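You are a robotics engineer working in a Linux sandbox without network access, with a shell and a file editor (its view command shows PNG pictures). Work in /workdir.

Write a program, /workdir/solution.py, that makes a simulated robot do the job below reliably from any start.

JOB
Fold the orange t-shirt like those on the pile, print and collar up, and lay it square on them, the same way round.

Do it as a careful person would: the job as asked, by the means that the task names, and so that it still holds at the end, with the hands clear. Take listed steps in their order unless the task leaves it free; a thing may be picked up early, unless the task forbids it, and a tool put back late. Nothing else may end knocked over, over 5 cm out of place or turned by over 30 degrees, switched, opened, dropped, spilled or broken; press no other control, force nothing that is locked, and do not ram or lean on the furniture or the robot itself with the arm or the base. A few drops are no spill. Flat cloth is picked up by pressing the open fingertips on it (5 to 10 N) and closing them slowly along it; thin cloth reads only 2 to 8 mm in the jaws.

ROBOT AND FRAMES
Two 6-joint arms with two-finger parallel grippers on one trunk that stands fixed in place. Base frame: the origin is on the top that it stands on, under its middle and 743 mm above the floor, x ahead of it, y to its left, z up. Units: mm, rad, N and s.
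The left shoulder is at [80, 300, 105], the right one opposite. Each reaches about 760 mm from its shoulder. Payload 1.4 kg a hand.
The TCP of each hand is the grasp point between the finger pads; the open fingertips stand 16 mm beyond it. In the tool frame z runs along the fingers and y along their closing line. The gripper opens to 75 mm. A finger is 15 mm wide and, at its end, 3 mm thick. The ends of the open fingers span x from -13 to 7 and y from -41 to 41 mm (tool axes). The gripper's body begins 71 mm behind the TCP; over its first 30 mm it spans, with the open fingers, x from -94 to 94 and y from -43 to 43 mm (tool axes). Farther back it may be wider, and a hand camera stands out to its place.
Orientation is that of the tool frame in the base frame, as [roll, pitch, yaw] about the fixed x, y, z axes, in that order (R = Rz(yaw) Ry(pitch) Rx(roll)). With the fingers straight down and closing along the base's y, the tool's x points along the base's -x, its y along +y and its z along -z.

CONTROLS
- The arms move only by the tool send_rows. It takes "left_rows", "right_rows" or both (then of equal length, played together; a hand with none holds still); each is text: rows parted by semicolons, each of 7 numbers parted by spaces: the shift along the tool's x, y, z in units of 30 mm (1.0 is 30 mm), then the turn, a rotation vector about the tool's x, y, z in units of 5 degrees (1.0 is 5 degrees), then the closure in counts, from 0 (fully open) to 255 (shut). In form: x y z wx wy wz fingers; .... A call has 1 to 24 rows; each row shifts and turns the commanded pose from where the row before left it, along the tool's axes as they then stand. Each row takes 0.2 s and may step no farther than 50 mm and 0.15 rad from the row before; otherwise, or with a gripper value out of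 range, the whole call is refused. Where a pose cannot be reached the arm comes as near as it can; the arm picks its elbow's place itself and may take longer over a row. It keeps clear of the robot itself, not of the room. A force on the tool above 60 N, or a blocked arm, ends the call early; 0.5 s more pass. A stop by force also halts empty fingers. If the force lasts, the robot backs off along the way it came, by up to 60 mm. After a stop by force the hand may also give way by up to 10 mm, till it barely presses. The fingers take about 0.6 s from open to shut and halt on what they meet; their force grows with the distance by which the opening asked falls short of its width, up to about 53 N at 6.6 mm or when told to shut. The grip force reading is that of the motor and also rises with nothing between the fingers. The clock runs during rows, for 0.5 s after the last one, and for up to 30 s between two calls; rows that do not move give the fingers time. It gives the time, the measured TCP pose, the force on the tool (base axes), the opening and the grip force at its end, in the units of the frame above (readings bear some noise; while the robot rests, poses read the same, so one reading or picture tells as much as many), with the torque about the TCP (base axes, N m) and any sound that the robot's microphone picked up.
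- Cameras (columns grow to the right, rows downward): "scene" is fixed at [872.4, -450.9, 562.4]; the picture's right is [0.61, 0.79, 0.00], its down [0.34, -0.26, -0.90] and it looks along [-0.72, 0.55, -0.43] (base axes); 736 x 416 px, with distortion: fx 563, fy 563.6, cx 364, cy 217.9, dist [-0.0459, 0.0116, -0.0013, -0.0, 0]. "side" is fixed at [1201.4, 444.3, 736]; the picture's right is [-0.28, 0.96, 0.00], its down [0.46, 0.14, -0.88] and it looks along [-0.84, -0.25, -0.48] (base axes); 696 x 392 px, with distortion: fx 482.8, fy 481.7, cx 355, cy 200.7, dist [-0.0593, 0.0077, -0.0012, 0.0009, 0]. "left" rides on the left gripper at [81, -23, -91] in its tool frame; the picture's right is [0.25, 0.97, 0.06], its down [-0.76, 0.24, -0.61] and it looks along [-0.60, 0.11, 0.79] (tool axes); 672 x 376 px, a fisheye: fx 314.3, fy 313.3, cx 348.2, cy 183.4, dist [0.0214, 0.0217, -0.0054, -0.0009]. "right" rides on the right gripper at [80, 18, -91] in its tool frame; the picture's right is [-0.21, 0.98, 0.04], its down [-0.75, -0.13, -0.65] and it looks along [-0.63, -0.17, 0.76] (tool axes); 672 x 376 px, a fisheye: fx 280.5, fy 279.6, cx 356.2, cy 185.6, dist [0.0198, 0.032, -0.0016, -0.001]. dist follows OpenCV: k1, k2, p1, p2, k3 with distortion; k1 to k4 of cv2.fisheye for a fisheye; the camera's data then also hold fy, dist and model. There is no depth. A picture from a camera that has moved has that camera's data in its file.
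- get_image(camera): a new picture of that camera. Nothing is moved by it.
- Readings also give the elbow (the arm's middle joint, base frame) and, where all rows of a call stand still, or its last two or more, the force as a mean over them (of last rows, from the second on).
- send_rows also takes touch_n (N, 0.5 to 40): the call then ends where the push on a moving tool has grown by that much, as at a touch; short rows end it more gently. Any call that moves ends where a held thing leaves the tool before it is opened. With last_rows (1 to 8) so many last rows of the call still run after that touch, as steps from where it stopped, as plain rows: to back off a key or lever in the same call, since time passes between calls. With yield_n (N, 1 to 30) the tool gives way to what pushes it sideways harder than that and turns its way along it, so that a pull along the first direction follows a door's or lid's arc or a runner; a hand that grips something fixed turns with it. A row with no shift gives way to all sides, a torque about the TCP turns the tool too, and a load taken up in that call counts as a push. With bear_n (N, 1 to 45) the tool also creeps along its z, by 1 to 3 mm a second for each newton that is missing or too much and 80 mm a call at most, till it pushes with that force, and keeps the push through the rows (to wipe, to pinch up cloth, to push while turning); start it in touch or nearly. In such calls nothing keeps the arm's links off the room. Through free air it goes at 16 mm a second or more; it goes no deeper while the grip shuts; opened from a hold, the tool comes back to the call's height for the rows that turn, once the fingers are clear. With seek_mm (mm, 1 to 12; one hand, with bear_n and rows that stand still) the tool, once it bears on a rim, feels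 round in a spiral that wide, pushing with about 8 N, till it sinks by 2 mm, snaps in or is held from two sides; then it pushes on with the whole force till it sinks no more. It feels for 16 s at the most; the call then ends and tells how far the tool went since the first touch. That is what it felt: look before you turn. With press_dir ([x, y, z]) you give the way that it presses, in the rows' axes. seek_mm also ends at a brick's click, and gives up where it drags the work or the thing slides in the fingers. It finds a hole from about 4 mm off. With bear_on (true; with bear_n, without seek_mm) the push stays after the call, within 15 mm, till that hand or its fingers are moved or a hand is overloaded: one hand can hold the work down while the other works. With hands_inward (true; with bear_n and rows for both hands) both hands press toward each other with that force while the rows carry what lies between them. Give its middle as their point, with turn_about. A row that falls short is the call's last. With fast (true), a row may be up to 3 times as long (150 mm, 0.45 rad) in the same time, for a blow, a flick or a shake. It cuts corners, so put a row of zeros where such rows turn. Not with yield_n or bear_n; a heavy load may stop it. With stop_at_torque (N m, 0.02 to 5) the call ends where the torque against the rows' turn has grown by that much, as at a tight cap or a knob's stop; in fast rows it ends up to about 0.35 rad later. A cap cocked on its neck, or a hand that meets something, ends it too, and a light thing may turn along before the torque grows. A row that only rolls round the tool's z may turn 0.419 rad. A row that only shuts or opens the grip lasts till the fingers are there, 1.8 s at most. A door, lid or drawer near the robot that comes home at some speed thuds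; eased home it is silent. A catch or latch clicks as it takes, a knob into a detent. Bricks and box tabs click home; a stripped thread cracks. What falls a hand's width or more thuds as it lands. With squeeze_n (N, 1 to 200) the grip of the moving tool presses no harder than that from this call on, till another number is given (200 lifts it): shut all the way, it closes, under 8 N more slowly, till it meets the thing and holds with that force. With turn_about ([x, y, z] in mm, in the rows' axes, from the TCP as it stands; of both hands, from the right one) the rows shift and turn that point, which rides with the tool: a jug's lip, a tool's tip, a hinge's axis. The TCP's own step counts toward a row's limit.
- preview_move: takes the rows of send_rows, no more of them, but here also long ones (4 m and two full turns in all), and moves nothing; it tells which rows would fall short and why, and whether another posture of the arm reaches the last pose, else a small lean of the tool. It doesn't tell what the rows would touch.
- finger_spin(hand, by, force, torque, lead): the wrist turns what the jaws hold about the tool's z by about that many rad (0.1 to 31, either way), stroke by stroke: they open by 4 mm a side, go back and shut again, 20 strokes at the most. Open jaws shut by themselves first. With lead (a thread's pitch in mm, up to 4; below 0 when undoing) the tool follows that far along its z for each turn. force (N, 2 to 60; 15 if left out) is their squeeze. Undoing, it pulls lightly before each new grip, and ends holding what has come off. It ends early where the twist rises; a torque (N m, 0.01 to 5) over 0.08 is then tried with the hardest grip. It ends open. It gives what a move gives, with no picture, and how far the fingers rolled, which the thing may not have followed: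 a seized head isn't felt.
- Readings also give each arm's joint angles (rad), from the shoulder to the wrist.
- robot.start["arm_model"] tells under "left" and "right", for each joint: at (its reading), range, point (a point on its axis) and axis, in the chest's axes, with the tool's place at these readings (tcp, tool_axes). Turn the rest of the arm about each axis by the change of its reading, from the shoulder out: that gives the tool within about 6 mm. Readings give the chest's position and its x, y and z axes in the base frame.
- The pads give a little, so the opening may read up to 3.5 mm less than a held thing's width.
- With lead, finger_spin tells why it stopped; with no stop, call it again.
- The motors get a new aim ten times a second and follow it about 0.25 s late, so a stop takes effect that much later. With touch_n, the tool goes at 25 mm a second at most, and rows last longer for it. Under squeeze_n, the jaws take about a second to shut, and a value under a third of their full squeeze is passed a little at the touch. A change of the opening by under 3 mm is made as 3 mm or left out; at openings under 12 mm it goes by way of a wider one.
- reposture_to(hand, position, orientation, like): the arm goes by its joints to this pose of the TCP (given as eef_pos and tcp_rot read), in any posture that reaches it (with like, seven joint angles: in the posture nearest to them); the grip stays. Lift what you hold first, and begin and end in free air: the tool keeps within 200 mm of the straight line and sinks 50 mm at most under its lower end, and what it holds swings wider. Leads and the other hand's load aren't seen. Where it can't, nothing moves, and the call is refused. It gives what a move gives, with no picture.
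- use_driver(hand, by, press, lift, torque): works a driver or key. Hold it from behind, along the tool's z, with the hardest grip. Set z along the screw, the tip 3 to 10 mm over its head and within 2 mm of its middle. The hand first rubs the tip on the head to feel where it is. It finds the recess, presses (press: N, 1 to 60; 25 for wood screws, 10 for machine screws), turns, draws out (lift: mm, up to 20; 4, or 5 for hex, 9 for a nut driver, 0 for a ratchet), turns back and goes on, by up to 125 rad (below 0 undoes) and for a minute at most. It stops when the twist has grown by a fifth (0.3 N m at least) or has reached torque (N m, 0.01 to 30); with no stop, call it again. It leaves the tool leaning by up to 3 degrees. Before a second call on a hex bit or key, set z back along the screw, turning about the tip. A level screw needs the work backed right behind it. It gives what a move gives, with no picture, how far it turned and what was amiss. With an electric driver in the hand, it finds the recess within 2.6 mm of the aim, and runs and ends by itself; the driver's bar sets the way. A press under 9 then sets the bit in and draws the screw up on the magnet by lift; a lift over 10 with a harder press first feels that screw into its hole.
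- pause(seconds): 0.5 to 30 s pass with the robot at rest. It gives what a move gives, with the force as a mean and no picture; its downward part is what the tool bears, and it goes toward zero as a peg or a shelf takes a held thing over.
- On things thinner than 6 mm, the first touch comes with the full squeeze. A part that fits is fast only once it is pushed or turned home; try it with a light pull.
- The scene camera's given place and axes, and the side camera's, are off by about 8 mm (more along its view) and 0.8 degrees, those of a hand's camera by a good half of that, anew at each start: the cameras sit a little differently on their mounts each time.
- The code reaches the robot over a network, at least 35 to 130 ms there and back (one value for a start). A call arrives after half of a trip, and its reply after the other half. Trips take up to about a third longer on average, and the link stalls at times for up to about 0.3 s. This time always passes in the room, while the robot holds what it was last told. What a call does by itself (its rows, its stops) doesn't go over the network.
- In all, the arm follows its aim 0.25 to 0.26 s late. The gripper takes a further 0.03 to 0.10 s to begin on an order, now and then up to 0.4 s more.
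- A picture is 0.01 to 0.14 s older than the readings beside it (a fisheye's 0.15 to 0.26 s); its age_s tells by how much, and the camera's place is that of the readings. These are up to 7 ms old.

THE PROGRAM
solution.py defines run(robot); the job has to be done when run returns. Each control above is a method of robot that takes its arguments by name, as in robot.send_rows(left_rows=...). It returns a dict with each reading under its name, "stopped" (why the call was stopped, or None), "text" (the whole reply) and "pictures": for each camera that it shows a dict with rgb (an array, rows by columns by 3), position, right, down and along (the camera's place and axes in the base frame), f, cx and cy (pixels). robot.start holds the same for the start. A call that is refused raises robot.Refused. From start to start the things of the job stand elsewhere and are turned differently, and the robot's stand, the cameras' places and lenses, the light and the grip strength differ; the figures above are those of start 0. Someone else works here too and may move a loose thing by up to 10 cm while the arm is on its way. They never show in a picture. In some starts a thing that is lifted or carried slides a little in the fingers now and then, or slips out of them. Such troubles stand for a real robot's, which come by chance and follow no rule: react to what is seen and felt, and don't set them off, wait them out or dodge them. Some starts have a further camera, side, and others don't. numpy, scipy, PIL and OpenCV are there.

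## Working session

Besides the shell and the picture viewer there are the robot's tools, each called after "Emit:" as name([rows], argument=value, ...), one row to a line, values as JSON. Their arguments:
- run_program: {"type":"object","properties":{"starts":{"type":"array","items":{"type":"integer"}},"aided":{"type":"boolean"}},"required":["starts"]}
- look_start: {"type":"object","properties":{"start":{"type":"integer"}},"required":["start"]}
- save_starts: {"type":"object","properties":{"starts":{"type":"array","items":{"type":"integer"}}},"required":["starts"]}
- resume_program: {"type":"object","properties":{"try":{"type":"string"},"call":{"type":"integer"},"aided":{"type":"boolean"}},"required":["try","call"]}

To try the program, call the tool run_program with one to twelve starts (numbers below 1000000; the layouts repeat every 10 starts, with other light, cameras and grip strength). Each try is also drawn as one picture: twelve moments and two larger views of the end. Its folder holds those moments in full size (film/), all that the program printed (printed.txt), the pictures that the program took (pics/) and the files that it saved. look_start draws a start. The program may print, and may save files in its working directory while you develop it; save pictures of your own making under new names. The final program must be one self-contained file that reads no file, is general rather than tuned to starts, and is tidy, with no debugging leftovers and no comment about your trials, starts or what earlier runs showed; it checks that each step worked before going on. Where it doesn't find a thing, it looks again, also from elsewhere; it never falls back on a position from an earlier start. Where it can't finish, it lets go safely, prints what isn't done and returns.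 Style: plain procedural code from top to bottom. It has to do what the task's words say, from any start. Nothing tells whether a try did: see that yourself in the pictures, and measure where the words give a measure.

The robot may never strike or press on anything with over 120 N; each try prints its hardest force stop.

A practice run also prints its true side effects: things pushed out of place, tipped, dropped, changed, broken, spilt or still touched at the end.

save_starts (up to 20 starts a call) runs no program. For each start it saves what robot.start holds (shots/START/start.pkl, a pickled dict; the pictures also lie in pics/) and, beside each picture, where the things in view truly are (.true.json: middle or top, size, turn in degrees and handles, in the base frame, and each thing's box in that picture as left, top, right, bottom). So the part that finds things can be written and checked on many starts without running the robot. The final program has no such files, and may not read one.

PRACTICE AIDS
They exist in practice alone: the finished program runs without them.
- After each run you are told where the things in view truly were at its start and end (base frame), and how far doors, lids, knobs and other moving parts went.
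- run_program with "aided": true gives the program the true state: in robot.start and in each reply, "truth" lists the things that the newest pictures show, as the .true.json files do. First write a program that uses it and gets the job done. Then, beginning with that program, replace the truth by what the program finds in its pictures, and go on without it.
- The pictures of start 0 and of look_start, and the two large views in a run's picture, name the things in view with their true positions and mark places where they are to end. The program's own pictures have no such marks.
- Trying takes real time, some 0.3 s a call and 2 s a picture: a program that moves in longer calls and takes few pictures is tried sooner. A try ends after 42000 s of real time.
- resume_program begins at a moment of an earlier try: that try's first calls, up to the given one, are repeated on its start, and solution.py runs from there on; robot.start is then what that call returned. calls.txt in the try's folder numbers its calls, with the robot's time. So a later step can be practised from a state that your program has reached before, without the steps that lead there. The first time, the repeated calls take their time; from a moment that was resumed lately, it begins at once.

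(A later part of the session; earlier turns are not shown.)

View /workdir/v/a.jpg

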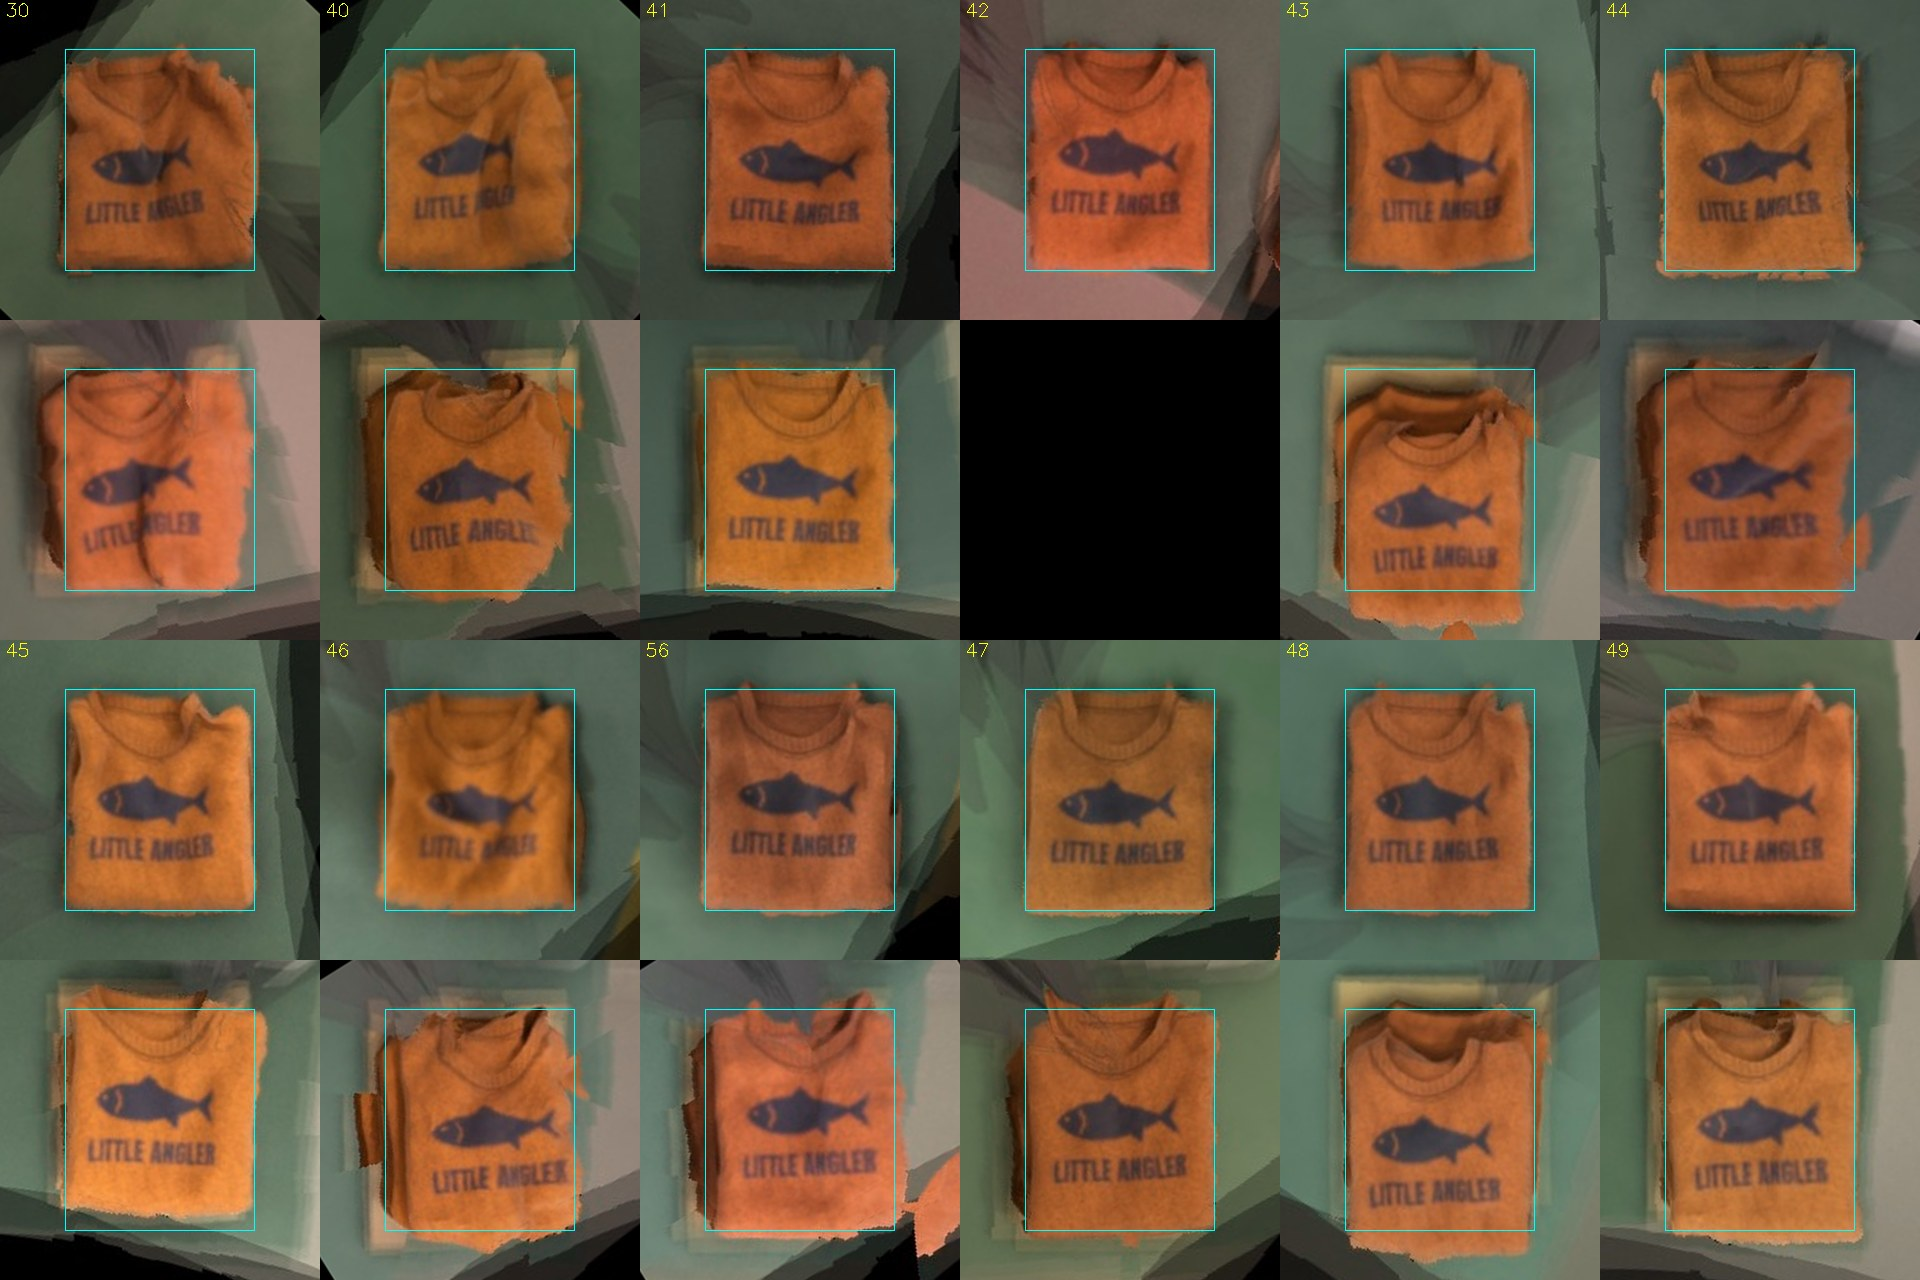

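```bash
cd /workdir && ls src dev | head -120 && wc src/*.py && cat src/a_arm.py src/b_cam.py src/c_move.py
```

```text
dev:
B.pkl
L.sh
R.sh
ba.py
ba2.py
cam.py
cat.sh
crop.py
dbg.py
e1.py
e10.py
e11.py
e12.py
e13.py
e14.py
e15.py
e16.py
e2.py
e3.py
e4.py
e5.py
e6.py
e7.py
e8.py
e9.py
e_short.py
e_side.py
e_survey.py
ed.py
ev.py
fake.py
fin.py
fin2.py
g1.py
g2.py
g3.py
g4.py
g5.py
guard_in.pkl
hf.sh
kin.py
lg.py
maps.py
mk.py
mont.py
mot.py
off.py
p1.py
p2.py
p3.py
p4.py
p5.py
p_tmp.py
plans.pkl
prim.py
queue.txt
res.py
seq.py
show.sh
spy.py
src_045
src_046
src_047
src_048
src_060
story.py
t1.py
t10.py
t11.py
t12.py
t13.py
t14.py
t15.py
t16.py
t17.py
t18.py
t19.py
t2.py
t20.py
t21.py
t22.py
t23.py
t24.py
t25.py
t26.py
t27.py
t28.py
t29.py
t3.py
t30.py
t31.py
t32.py
t33.py
t34.py
t35.py
t36.py
t37.py
t38.py
t39.py
t4.py
t5.py
t6.py
t7.py
t8.py
t9.py
w.py
x.py

src:
a_arm.py
b_cam.py
c_move.py
d_find.py
e_grip.py
f_fold.py
g_stack.py
  203  1305  8824 src/a_arm.py
  281  1966 15549 src/b_cam.py
  189  1261  9585 src/c_move.py
  349  2298 17806 src/d_find.py
  228  1603 11776 src/e_grip.py
  212  1472 11157 src/f_fold.py
  179  1367 10140 src/g_stack.py
 1641 11272 84837 total
"""Folds the t-shirt that lies on the table and lays it on the pile of folded ones.

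Lengths are in mm and angles in rad, in the base frame. The dict `rig` carries the robot and all that is known so far.
"""
import itertools
import re

import cv2
import numpy as np
from scipy import ndimage
from scipy.optimize import least_squares
from scipy.spatial import ConvexHull
from scipy.spatial.transform import Rotation

HANDS = ("left", "right")
OTHER = {"left": "right", "right": "left"}
UP = np.array([0.0, 0.0, 1.0])

# The arms: each joint's place in the link before it, its axis, and the range that is used.
BASE = {"left": np.array([60.0, 300.0]), "right": np.array([60.0, -300.0])}
LINKS = np.array([[0, 0, 104.9], [20, 0, 0], [0, 0, 264], [-60.07, 0, 244.94], [0, 0, 74.1], [0, 0, 0]], float)
AXES = np.eye(3)[[2, 1, 1, 1, 0, 2]]
TCP = np.array([44.0, 0.0, 166.2])
TIP = np.array([-2.0, 0.0, 16.0])
Q_LOW = np.array([-2.3, -0.25, 0.45, -1.45, -1.35, -2.0])
Q_HIGH = np.array([2.3, 1.9, 2.85, 1.49, 1.35, 2.0])
STIFFNESS = np.array([80.0, 80.0, 80.0, 10.0, 10.0, 10.0]) * 1000
LINK_WEIGHTS = np.array([12.0, 9.0, 15.0])


class Unfinished(Exception):
    """The job cannot go on; the message tells why."""


# ---------------------------------------------------------------- geometry and kinematics

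def unit(v):
    return np.asarray(v, float) / (np.linalg.norm(v) + 1e-12)


def heading(angle):
    return np.array([np.cos(angle), np.sin(angle)])


def left_of(v):
    return np.array([-v[1], v[0]])


def angle_of(v):
    return np.arctan2(v[1], v[0])


def wrap(angle):
    return (angle + np.pi) % (2 * np.pi) - np.pi


def turn(rotvec):
    rotvec = np.asarray(rotvec, float)
    if rotvec.ndim == 1:
        return cv2.Rodrigues(rotvec)[0]
    return Rotation.from_rotvec(rotvec.reshape(-1, 3)).as_matrix().reshape(*rotvec.shape, 3)


def turn_of(R):
    return Rotation.from_matrix(R).as_rotvec()


def link_frames(hand, q, flaws=None):
    """Places and axes of the six links. flaws: a shift and a tilt for each joint, and the give of three under load."""
    if flaws is not None:
        q = q + np.r_[0, flaws[36:39] * gravity_load(hand, q), 0, 0]
    p, R = np.zeros_like(q[..., :3]) + [*BASE[hand], 0.0], np.eye(3)
    places, frames = [], []
    for j in range(6):
        p = p + R @ (LINKS[j] if flaws is None else LINKS[j] + flaws[6 * j:6 * j + 3])
        if flaws is not None:
            R = R @ turn(flaws[6 * j + 3:6 * j + 6])
        R = R @ turn(AXES[j] * q[..., j, None])
        places.append(p)
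        frames.append(R)
    return np.array(places), np.array(frames)


def gravity_load(hand, q):
    """The rough torque (N m) of the arm's own weight on shoulder, elbow and wrist."""
    places, frames = link_frames(hand, q)
    out = np.r_[places[1:4], [places[4] + 30 * frames[5][:, 2]]] @ frames[0][:, 0]
    middles = np.array([(out[0] + out[1]) / 2, (out[1] + out[2]) / 2, out[3]])
    return np.array([LINK_WEIGHTS[j:] @ (middles[j:] - out[j]) for j in range(3)]) / 1000


def forward(hand, q, flaws=None):
    """The TCP's place and the tool's axes."""
    places, frames = link_frames(hand, q, flaws)
    return places[5] + frames[5] @ TCP, frames[5]


def inverse(hand, tip, R):
    """Joint angles of the flawless arm for places of the fingertips and tool axes. Out of reach, they leave their ranges."""
    x, y, z = np.moveaxis(tip - R @ (TCP + TIP) - [*BASE[hand], LINKS[0, 2]], -1, 0)
    bearing = np.arctan2(y, x)
    local = turn(-UP * bearing[..., None]) @ R
    pitch = np.arctan2(local[..., 0, 2], local[..., 2, 2]) % (2 * np.pi)
    upper, fore = LINKS[2, 2], np.hypot(LINKS[3, 0], LINKS[3, 2])
    a, b = np.hypot(x, y) - LINKS[1, 0] - LINKS[4, 2] * np.sin(pitch), z - LINKS[4, 2] * np.cos(pitch)
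    span = np.clip(np.hypot(a, b), 136.0, 513.3)
    bend = np.arccos((span ** 2 - upper ** 2 - fore ** 2) / (2 * upper * fore))
    shoulder = np.arctan2(a, b) - np.arctan2(fore * np.sin(bend), upper + fore * np.cos(bend))
    elbow = bend - np.arctan2(LINKS[3, 0], LINKS[3, 2])
    return np.stack([bearing, shoulder, elbow + (span - np.hypot(a, b)) / 120, pitch - shoulder - elbow,
                     -np.arcsin(np.clip(local[..., 1, 2], -1, 1)), np.arctan2(local[..., 1, 0], local[..., 1, 1])], -1)


def overreach(q, margin=0.0):
    """By how much the joints leave their ranges."""
    return np.linalg.norm(q - np.clip(q, Q_LOW + margin, Q_HIGH - margin), axis=-1)


def nearest_possible(hand, tip, q):
    """Joint angles near these, but within their ranges, that put the fingertips about there."""
    for _ in range(5):
        outward = np.maximum(Q_LOW[2] - q[..., 2:3], 0) * [0, 0, 0, 1.35, 0, 0]
        q = inverse(hand, tip, forward(hand, np.clip(q, Q_LOW, Q_HIGH) - outward)[1])
    return np.clip(q, Q_LOW, Q_HIGH)


def tip_pose(rig, hand, q):
    """Where the fingertips and the tool's axes truly are at these motor angles."""
    p, R = forward(hand, q, rig["flaws"][hand])
    return p + R @ TIP, R


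def joints_for(rig, hand, tip, R, guess=None, level=0.0):
    """Motor angles that truly put the fingertips there, with the tool as near to R as the arm allows.

    level weighs how strictly the slope of the closing line is kept.
    """
    q = np.clip(inverse(hand, tip, R) if guess is None else guess, Q_LOW, Q_HIGH)
    for _ in range(25):
        places, frames = link_frames(hand, q, rig["flaws"][hand])
        here, axes = places[5] + frames[5] @ (TCP + TIP), np.einsum("jab,jb->ja", frames, AXES)
        miss = np.r_[tip - here, 15 * turn_of(R @ frames[5].T), level * (R[2, 1] - frames[5][2, 1])]
        slopes = np.c_[np.cross(axes, here - places), 15 * axes, level * np.cross(axes, frames[5][:, 1])[:, 2]].T
        step, free = np.zeros(6), np.ones(6, bool)
        while free.any():
            part = slopes[:, free]
            step[free] = np.linalg.solve(part.T @ part + 30 * np.eye(free.sum()), part.T @ (miss - slopes[:, ~free] @ step[~free]))
            beyond = np.maximum(Q_LOW - q - step, q + step - Q_HIGH) * free
            if beyond.max() <= 1e-9:
                break
            j = beyond.argmax()
            step[j], free[j] = np.clip(q[j] + step[j], Q_LOW[j], Q_HIGH[j]) - q[j], False
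        q = q + step * min(1.0, 0.3 / (np.abs(step).max() + 1e-12))
        if np.abs(step).max() < 1e-3:
            break
    return q


# Balls that cover an arm, from its foot to the fingertips: link, place in it, radius.
ARM_BALLS = np.array([[link, x, side * y, z, radius] for link, x, y, z, radius in (
    (0, 0, 0, -60, 45), (1, 0, 0, 0, 45), (1, 0, 0, 60, 42), (1, 0, 0, 120, 41), (1, -5, 0, 200, 50), (1, -5, 0, 264, 57),
    (2, -55, 0, 15, 70), (2, -60, 0, 80, 45), (2, -60, 0, 135, 37), (2, -58, 0, 195, 38),
    (2, -60, 0, 242, 48), (3, -5, 0, 18, 47), (3, -66, 0, 54, 32), (3, -70, 0, 85, 29), (3, -82, 19, 78, 14), (4, 0, 0, 0, 35),
    (5, 0, 0, 50, 38), (5, 133, 18, 57, 13), (5, -42, 39, 106, 13), (5, 37, 48, 108, 13), (5, -5, 32, 112, 21),
    (5, 25, 32, 145, 11), (5, 43, 29, 175, 8)) for side in ((1, -1) if y else (1,))], float)
UPPER_ARM, FROM_ELBOW, FROM_WRIST, WRIST_AND_PALM, HAND = slice(0, 4), slice(6, None), slice(10, None), slice(10, -4), slice(17, None)
MAST_BALLS = np.array([[0, 0, 28, 54]] + [[-0.2 * z, 0, z, 26 + 0.03 * z] for z in range(70, 700, 45)], float)
STAND_BALLS = np.r_[MAST_BALLS, [[60, y, 15, 45] for y in (-365, -235, 235, 365)]]


def arm_balls(hand, q):
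    """Balls (x, y, z, radius) that cover the arm."""
    places, frames = link_frames(hand, q)
    links = ARM_BALLS[:, 0].astype(int)
    centres = np.moveaxis(places[links], 0, -2) + np.einsum("n...ab,nb->...na", frames[links], ARM_BALLS[:, 1:4])
    return np.concatenate([centres, np.zeros_like(centres[..., :1]) + ARM_BALLS[:, 4:]], -1)


def gap(a, b):
    """The least distance between two sets of balls."""
    a, b = a[..., :, None, :], b[..., None, :, :]
    return (np.sqrt(sum((a[..., k] - b[..., k]) ** 2 for k in range(3))) - a[..., 3] - b[..., 3]).min((-1, -2))


def own_gap(balls):
    """The least gap of an arm to the robot's stand, and of its hand to its own upper arm."""
    return np.minimum(gap(balls[..., FROM_ELBOW, :], STAND_BALLS), gap(balls[..., HAND, :], balls[..., UPPER_ARM, :]))


def clearance(joints):
    """The least gap between any parts of the robot."""
    balls = [arm_balls(hand, q) for hand, q in joints.items()]
    return np.minimum(gap(*balls), np.minimum(*map(own_gap, balls)))


def read_joints(reply, hand):
    angles = reply[hand + "_joint angles"]
    sign = -1.0 if hand == "left" else 1.0
    return np.array([sign * angles[0], angles[1], angles[3], angles[4], sign * (angles[5] - np.pi / 2), sign * angles[6]])


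def read_pose(reply, hand):
    return np.array(reply[hand + "_eef_pos"], float), Rotation.from_euler("xyz", reply[hand + "_tcp_rot"]).as_matrix()


# ---------------------------------------------------------------- cameras

# The shut fingers in a hand camera's picture: along and across them from their tips, in focal lengths.
FINGER_SIDE = np.array([[-0.04, 0.03], [0.42, 0.34], [0.5, 0.36], [0.5, 0.5], [1.2, 0.5]])
SHUT_FINGERS = np.r_[FINGER_SIDE, FINGER_SIDE[::-1] * [1, -1]]


def project(view, points):
    """Pixels of points in the base frame; far outside the picture where the camera cannot see them."""
    lens = view["lens"]
    k = [float(c) for c in lens["dist"]]
    seen = (points - view["place"].astype(points.dtype)) @ view["axes"].astype(points.dtype)
    a, b, depth = seen[..., 0], seen[..., 1], seen[..., 2]
    if lens.get("model") == "fisheye":
        r = np.sqrt(a * a + b * b) + 1e-6
        angle = np.arctan2(r, depth)
        t = angle * angle
        scale = angle * (1 + t * (k[0] + t * (k[1] + t * (k[2] + t * k[3])))) / r
        x, y, valid = a * scale, b * scale, angle < 1.35
    else:
        a, b = a / np.maximum(depth, 1.0), b / np.maximum(depth, 1.0)
        t = np.minimum(a * a + b * b, 2.0)
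        scale = 1 + t * (k[0] + t * (k[1] + t * k[4]))
        x = a * scale + 2 * k[2] * a * b + k[3] * (t + 2 * a * a)
        y = b * scale + k[2] * (t + 2 * b * b) + 2 * k[3] * a * b
        valid = (depth > 1) & (t < 1.5)
    return np.where(valid, lens["f"] * x + lens["cx"], -99), np.where(valid, lens["fy"] * y + lens["cy"], -99)


def make_grid(centre, half, step):
    """A square of places on the table; its rows run along x and its columns along y."""
    ticks = np.arange(-half, half + step / 2, step)
    xy = np.stack(np.meshgrid(centre[0] + ticks, centre[1] + ticks, indexing="ij"), -1)
    return {"xy": xy.astype(np.float32), "step": step, "corner": xy[0, 0]}


def sample(grid, layer, xy, outside=0.0):
    cells = (np.asarray(xy, float) - grid["corner"]) / grid["step"]
    return ndimage.map_coordinates(np.asarray(layer, np.float32), cells.reshape(-1, 2).T, order=1, cval=outside).reshape(cells.shape[:-1])


def from_above(view, layer, grid, z):
    """A layer of the picture as it looks from above if all lies at the height z."""
    z = np.broadcast_to(np.asarray(z, np.float32), grid["xy"].shape[:2])
    u, v = project(view, np.dstack([grid["xy"], z]))
    return cv2.remap(view[layer], u.astype(np.float32), v.astype(np.float32), cv2.INTER_LINEAR)


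def blur(layer, sigma):
    return cv2.GaussianBlur(np.asarray(layer, np.float32), (0, 0), sigma)


def disc(radius):
    return cv2.getStructuringElement(cv2.MORPH_ELLIPSE, (2 * int(radius) + 1,) * 2)


def morph(mask, operation, radius):
    return cv2.morphologyEx(mask.astype(np.uint8), operation, disc(radius)) > 0


def tones(rgb):
    """How red, how yellow and how bright each pixel is."""
    soft = np.log(blur(rgb, 0.8) + 8)
    return soft[..., 0] - soft[..., 1], soft[..., 1] - soft[..., 2], soft[..., 1]


def hidden_part(view, joints):
    """The pixels that the robot itself may cover."""
    hidden = (view["rgb"].max(2) < 12).astype(np.uint8)
    balls = [MAST_BALLS] + [arm_balls(hand, q)[:FROM_WRIST.start if hand == view["camera"] else None] for hand, q in joints.items()]
    for ball in np.vstack(balls):
        ray = unit(ball[:3] - view["place"])
        across = unit(np.cross(ray, view["axes"][:, 1]))
        rim = ball[:3] + (max(ball[3], 25) + 12) * heading(np.arange(12) * np.pi / 6).T @ [across, np.cross(ray, across)]
        pixels = np.column_stack(project(view, rim))
        pixels = pixels[pixels[:, 0] != -99]
        if len(pixels) > 2:
            cv2.fillConvexPoly(hidden, cv2.convexHull(pixels.astype(np.int32)), 1)
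    if view["camera"] in HANDS:
        p, R = forward(view["camera"], joints[view["camera"]])
        given = {"lens": view["lens"], "place": view["given"][0], "axes": view["given"][1]}
        tips, root = np.column_stack(project(given, p + np.array([TIP, [0, 0, -70]]) @ R.T))
        along = unit(root - tips) * view["lens"]["f"]
        cv2.fillPoly(hidden, [(tips + SHUT_FINGERS @ [along, left_of(along)]).astype(np.int32)], 1)
    return morph(hidden, cv2.MORPH_DILATE, 4)


def make_view(rig, camera, picture):
    """A picture with its camera's pose and its layers: orange cloth, what is seen not to be cloth, and the cloth's weave."""
    rgb = np.asarray(picture["rgb"])
    lens = {"fy": picture["f"], "dist": np.zeros(5), **{k: picture[k] for k in ("f", "fy", "cx", "cy", "dist", "model") if k in picture}}
    place, axes = np.array(picture["position"], float), np.column_stack([picture["right"], picture["down"], picture["along"]])
    view = {"camera": camera, "lens": lens, "rgb": rgb, "given": (place, axes), "play": np.zeros(6)}
    joints = {hand: read_joints(rig["reply"], hand) for hand in HANDS}
    if camera in HANDS:
        p, R = read_pose(rig["reply"], camera)
        rig["mount"].setdefault(camera, (R.T @ (place - p), R.T @ axes))
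        view["joints"] = joints[camera]
    place_view(rig, view)
    redness, yellowness, _ = tones(rgb)
    orange = morph((redness > 0.34) & (yellowness > 0.18), cv2.MORPH_ERODE, 3)
< truncated lines 433-527 >
...ew["axes"].T
        far = (z - view["place"][2]) / d[:, 2]
        hits = view["place"] + d * far[:, None]
        slant = d[:, :2] / d[:, 2:]
        motion = np.concatenate([np.broadcast_to(np.eye(3), (len(d), 3, 3)), np.cross(hits[:, None], np.eye(3))], 2)
        slopes.append(sign * (motion[:, :2] - slant[:, :, None] * motion[:, 2:]))
        rises.append([0, 0, 1, view["place"][1], -view["place"][0], 0])
        miss, parallax = miss + sign * hits[:, :2], parallax + sign * slant
        noise = noise + (0.55 * far / view["lens"]["f"]) ** 2 / np.abs(d[:, 2])
    slopes = np.concatenate([*slopes, parallax[:, :, None]], 2) - miss[:, :, None] * np.r_[rises[0], rises[1], -2] / heights
    along = parallax / (np.linalg.norm(parallax, axis=1, keepdims=True) + 1e-9)
    loose = 1 - np.sqrt(noise / (noise + link["spread"] ** 2 * (parallax ** 2).sum(1)))
    whiten = (np.eye(2) - loose[:, None, None] * along[:, :, None] * along[:, None]) / np.sqrt(noise)[:, None, None]
    return (whiten @ miss[:, :, None])[:, :, 0], whiten @ slopes


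def calibrate(rig, ties, play_only=False):
    """Finds the play of the joints, the flaws of arms and camera mounts, and the table's height, at which all ties agree."""
    views = list({id(v): v for link in ties for v in link["views"]}.values())
    table = np.array([rig["table"]])
    unknowns = [(table, np.array([8.0]))] + [(f, ARM_SPREAD if c in HANDS else MOUNT_SPREAD) for c, f in rig["flaws"].items()]
    unknowns += [(v["play"], PLAY_SPREAD) for v in views if v["camera"] in HANDS]
    ends = np.cumsum([len(values) for values, _ in unknowns])
    slots = {id(values): np.arange(end - len(values), end) for (values, _), end in zip(unknowns, ends)}
    spread = np.concatenate([s for _, s in unknowns])
    free = np.arange(len(spread)) >= (ends[len(rig["flaws"])] if play_only else 0)
    for _ in range(6):
        normal, pull = np.diag(spread ** -2.0), np.concatenate([values for values, _ in unknowns]) / spread ** 2
        motion = {id(v): view_twists(rig, v) for v in views}
        for link in ties:
            miss, slopes = tie_terms(rig, link)
            size = (miss ** 2).sum(1)
            link["miss"] = np.sqrt(np.median(size))
            weight = (1 + size / max(3.0, 2 * link["miss"] ** 2))[:, None] ** -0.5
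            miss, slopes = (miss * weight).ravel(), (slopes * weight[:, :, None]).reshape(-1, 13)
            spreadout = np.zeros((13, len(spread)))
            spreadout[12, 0] = 1
            for first, v in zip((0, 6), link["views"]):
                columns = np.r_[slots[id(rig["flaws"][v["camera"]])], slots.get(id(v["play"]), [])].astype(int)
                spreadout[first:first + 6, columns] = motion[id(v)].T
            used = np.flatnonzero(spreadout.any(0))
            part = spreadout[:, used]
            normal[np.ix_(used, used)] += part.T @ (slopes.T @ slopes) @ part
            pull[used] += part.T @ (slopes.T @ miss)
        step = np.zeros(len(spread))
        step[free] = -spread[free] * np.linalg.solve((normal * np.outer(spread, spread))[np.ix_(free, free)], (pull * spread)[free])
        for values, _ in unknowns:
            values += step[slots[id(values)]]
        rig["table"] = float(table[0])
        for view in views:
            place_view(rig, view)


# ---------------------------------------------------------------- maps of the cloth

def cloth_map(rig, views, centre, half, about):
    """Outline, height over the table and colour of cloth that is about so high, from views that see it from different places."""
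    grid = make_grid(centre, half, 1.5)
    levels = np.arange(max(about - 50, 0.0), about + 42, 2.5)
    window = lambda layer: cv2.blur(layer, (7, 7))
    scores = []
    for level in levels:
        layers = [[from_above(v, name, grid, rig["table"] + level) for name in ("weave", "cloth", "bare")] for v in views]
        weaves = [w - window(w) for w, _, _ in layers]
        weaves = [w / np.sqrt(window(w * w) + 2e-5) for w in weaves]
        cloths = [c for _, c, _ in layers]
        pairs = list(itertools.combinations(range(len(views)), 2))
        alike = sum(weaves[i] * weaves[j] * cloths[i] * cloths[j] for i, j in pairs)
        seen = sum(cloths[i] * cloths[j] for i, j in pairs)
        bare = np.mean([b for _, _, b in layers], 0)
        scores.append(blur(alike, 3) / (blur(seen, 3) + 0.15) - bare - (seen < 0.5))
    scores = np.array(scores)
    weights = np.exp(12 * (scores - scores.max(0)))
    weights *= np.abs(np.arange(len(levels))[:, None, None] - scores.argmax(0)) <= 1
    height = ((weights * levels[:, None, None]).sum(0) / weights.sum(0)).astype(np.float32)
    sure = morph((scores.max(0) > 0.3) & (np.abs(height - ndimage.median_filter(height, 7)) < 4), cv2.MORPH_OPEN, 2)
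    if sure.any():
        height = height[tuple(ndimage.distance_transform_edt(~sure, return_distances=False, return_indices=True))]
    rim = rig["table"] + blur(np.maximum(0.6 * height, height - 12), 5)
    cloth = sum(from_above(v, "cloth", grid, rim) for v in views)
    bare = sum(from_above(v, "bare", grid, rim) for v in views)
    shown = [from_above(v, "cloth", grid, rig["table"] + height)[..., None] + 1e-3 for v in views]
    rgb = sum(from_above(v, "rgb", grid, rig["table"] + height) * w for v, w in zip(views, shown)) / sum(shown)
    return {"grid": grid, "cloth": cloth > 0.5 + 1.5 * bare, "height": height, "sure": sure, "rgb": rgb}


# ---------------------------------------------------------------- moving the arms

PARKED = np.array([0.0, 0.0, 1.65, 1.35, 0.0, 0.0])
TRAVEL_HEIGHT = 115.0


def settle(rig, hand):
    """Makes the arm's command agree with where it stands, so that rows start from a known pose."""
    reply = rig["reply"]
    rig["joints"][hand] = read_joints(reply, hand)
    rig["unsettled"].discard(hand)
    try:
        rig["reply"] = rig["robot"].reposture_to(hand=hand, position=list(reply[hand + "_eef_pos"]), orientation=list(reply[hand + "_tcp_rot"]))
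    except rig["robot"].Refused:
        print("The %s arm goes on from its readings." % hand)


def rows_text(hand, q, way):
    """Rows that lead the tool from the motor angles q through the (motor angles, opening) entries of a way."""
    p, R = forward(hand, q)
    rows = []
    for q, opening in way:
        p1, R1 = forward(hand, q)
        step = [*(R.T @ (p1 - p) / 30), *(np.degrees(turn_of(R.T @ R1)) / 5)]
        rows.append(" ".join("%.5f" % v for v in step) + " %d" % round(np.clip(255 * (1 - opening / 75), 0, 255)))
        p, R = p1, R1
    return ";".join(rows)


def stride(hand, a, b):
    """The length of the move from the motor angles a to b, in full rows, by its quickest part."""
    poses = [forward(hand, a + t * (b - a)) for t in np.linspace(0, 1, 7)]
    return 6 * max(max(np.linalg.norm(p1 - p) / 50, np.linalg.norm(turn_of(R.T @ R1)) / 0.15) for (p, R), (p1, R1) in zip(poses, poses[1:]))


def follow(rig, ways, pace=0.9):
    """Plays ways of equal length on one or both hands. Tells whether they ran to their end."""
    for hand in [hand for hand in ways if hand in rig["unsettled"] and rig["reply"][hand + "_eef_pos"][2] > 70]:
        settle(rig, hand)
    fine = {hand: [(rig["joints"][hand], rig["opening"][hand])] for hand in ways}
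    for entries in zip(*ways.values()):
        count = int(max(stride(hand, fine[hand][-1][0], q) for hand, (q, _) in zip(ways, entries)) / pace) + 1
        for hand, (q, opening) in zip(ways, entries):
            last = fine[hand][-1][0]
            fine[hand] += [(last + (q - last) * (k + 1) / count, opening) for k in range(count)]
    for first in range(1, len(next(iter(fine.values()))), 24):
        parts = {hand: way[first:first + 24] for hand, way in fine.items()}
        rows = {hand + "_rows": rows_text(hand, rig["joints"][hand], part) for hand, part in parts.items()}
        rig["reply"] = reply = rig["robot"].send_rows(**rows, **({"fast": True} if pace > 1 else {}))
        short = dict(re.findall(r"(left|right) hand out of reach[^:]*: row (\d+)", reply["text"]))
        for hand, part in parts.items():
            rig["joints"][hand], rig["opening"][hand] = part[min([len(part), *map(int, short.values())]) - 1]
            if reply["stopped"] or hand in short:
                rig["joints"][hand] = read_joints(reply, hand)
        if reply["stopped"] or short:
            rig["unsettled"].update(ways)
            return False
    return True


def within_reach(rig, ways):
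    """Whether the robot would let the arms take these motor angles, one after the other."""
    rows = {}
    for hand, way in ways.items():
        q = rig["joints"][hand]
        rows[hand + "_rows"] = rows_text(hand, q, [(q, 40.0) for q in [*np.linspace(q, way[0], 9)[1:-1], *way]])
    try:
        text = rig["robot"].preview_move(**rows)["text"]
    except rig["robot"].Refused:
        return True
    return all(int(row) < 8 for listed in re.findall(r"fall short: row ([\d, ]+)", text) for row in listed.split(","))


def narrowness(joints, ways):
    """A cost for ways that lead from these motor angles close by other parts of the robot."""
    passed = dict(joints)
    for hand, way in ways.items():
        stops = [joints[hand]] + [q for q, _ in way]
        passed[hand] = np.vstack([np.linspace(a, b, 8)[1:] for a, b in zip(stops, stops[1:])])
    return ((np.minimum(clearance(passed) - 35, 0) / 15) ** 4).sum()


def lifted_way(rig, hand, start, goal, opening):
    """A way between motor angles on which the fingertips stay over what stands on the table."""
    ends = [tip_pose(rig, hand, q)[0] for q in (start, goal)]
    way = []
    for t in (0.12, 0.35, 0.65, 0.9):
        q = start + t * (goal - start)
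        tip, R = tip_pose(rig, hand, q)
        floor = min([rig["table"] + TRAVEL_HEIGHT] + [end[2] + np.linalg.norm((tip - end)[:2]) for end in ends])
        way.append((q if tip[2] >= floor else joints_for(rig, hand, np.r_[tip[:2], floor], R, q), opening))
    return way + [(goal, opening)]


def routes(rig, goals, openings):
    """Ways to the goals for both hands together, in turn, or by way of parking: their costs, and the ways of each stage."""
    singles = [{hand: q} for hand, q in goals.items()]
    parking = [{hand: parked(rig, hand)} for hand in HANDS]
    rolling = [{hand: np.r_[parked(rig, hand)[:5], q[5]] for hand, q in goals.items()}]
    for before, after in itertools.product(([], parking + rolling, parking[::-1] + rolling), ([goals], singles, singles[::-1])):
        joints, cost, stages = dict(rig["joints"]), 0.0, []
        for stage in before + after:
            stages.append({hand: lifted_way(rig, hand, joints[hand], q, openings.get(hand, 0.0)) for hand, q in stage.items()})
            cost += 2 + narrowness(joints, stages[-1])
            joints.update(stage)
        yield cost, stages
        if cost < 2 * len(stages) + 2:
            return


def travel(rig, goals, openings=None):
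    """Moves empty hands through free air. Where the robot stops them, they draw back and try another way. Tells whether they arrive."""
    for attempt in range(3):
        choices = sorted(routes(rig, goals, openings or {}), key=lambda route: route[0] - 3 * attempt * len(route[1]))
        if all(follow(rig, ways, pace=2.0) for ways in choices[0][1]):
            return True
        step_apart(rig)
    return False


def apart(joints):
    """Motor angles near the given ones, with the hands no lower, at which the arms stand clearer of each other and of the mast."""
    nudges = np.array([[bearing, *lift, 0, 0, 0] for bearing in (0, -0.18, 0.18) for lift in ((0, 0), (-0.12, -0.03), (0, -0.2))])
    steps = dict(zip(HANDS, np.broadcast_arrays(nudges[:, None], nudges[None])))
    half, whole = ({hand: np.clip(q + share * steps[hand].reshape(-1, 6), Q_LOW, Q_HIGH) for hand, q in joints.items()} for share in (0.4, 1))
    effort = sum(np.abs(step).sum(-1).ravel() for step in steps.values())
    best = (np.minimum(clearance(half), 45) + np.minimum(clearance(whole), 55) - 15 * effort).argmax()
    return {hand: q[best] for hand, q in whole.items()}


def step_apart(rig):
    return follow(rig, {hand: [(q, rig["opening"][hand])] for hand, q in apart(rig["joints"]).items()})


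def room_gap(rig, balls):
    """How far the balls stay inside the part of the room that is known to be free of walls."""
    return -(balls[..., :2] @ rig["room"][:, :2].T + rig["room"][:, 2] + balls[..., 3:]).max((-1, -2))


def rolling_gap(rig, hand, q):
    """The same for the arm and all that its camera sweeps when the hand rolls."""
    balls = arm_balls(hand, q)
    return room_gap(rig, np.r_[balls, [[*balls[HAND.start, :3], 140]]])


def parked(rig, hand):
    """The arm drawn in, and turned away from a wall if there may be one."""
    for bearing in np.linspace(0, -0.5 * np.sign(BASE[hand][1]), 11):
        q = np.r_[bearing, PARKED[1:5], rig["joints"][hand][5]]
        if rolling_gap(rig, hand, q) > 0:
            break
    return q


def view_joints(rig, hand, target, eye, roll):
    """Motor angles that bring the hand's camera near the place `eye`, with the target in the part that the fingers leave free."""
    others = np.r_[MAST_BALLS, arm_balls(OTHER[hand], parked(rig, OTHER[hand]))]

    def misses(q):
        place, axes = camera_pose(rig, hand, q)
        ray = unit(axes.T @ (target - place))
        balls = arm_balls(hand, q)
        room = min(gap(balls, others) - 40, gap(balls[HAND], balls[UPPER_ARM]) - 30, rolling_gap(rig, hand, q),
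                   (balls[HAND, 2] - balls[HAND, 3]).min() - TRAVEL_HEIGHT)
        return np.r_[(place - eye) / [200, 200, 70], 2 * ray[0], 4 * (ray[1] + 0.28), 2 * (q[5] - roll), min(room, 0) / 5]

    low = np.maximum(Q_LOW + 0.05, [-9, 0, 0.6, -9, -9, -9])
    guess = np.clip([angle_of(eye[:2] - BASE[hand]) / 2, 0.3, 1.2, 1.3, 0, roll], low + 0.01, Q_HIGH - 0.06)
    return least_squares(misses, guess, bounds=(low, Q_HIGH - 0.03), max_nfev=25, ftol=1e-3).x


def look(rig, hand, target, eye, roll):
    """A view of the target by this hand's camera, with the other arm parked."""
    goals = {hand: view_joints(rig, hand, np.asarray(target, float), np.asarray(eye, float), roll), OTHER[hand]: parked(rig, OTHER[hand])}
    if not travel(rig, goals):
        raise Unfinished("the %s arm is blocked" % hand)
    rig["reply"] = rig["robot"].pause(seconds=0.5)
    return take_view(rig, hand)


def make_rig(robot):
    reply = robot.start
    fixed = {camera: np.array(picture["position"][:2]) for camera, picture in reply.get("pictures", {}).items() if camera not in HANDS}
    joints = {hand: read_joints(reply, hand) for hand in HANDS}
    return {"robot": robot, "reply": reply, "first": dict(joints), "joints": joints, "unsettled": set(HANDS), "fixed": fixed,
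            "opening": {hand: reply[hand + "_gripper_width"] for hand in HANDS}, "mount": {}, "orange": {}, "table": -5.0, "failed": [], "slack": 22.0,
            "flaws": {**{hand: np.zeros(45) for hand in HANDS}, **{camera: np.zeros(6) for camera in fixed}}}
```

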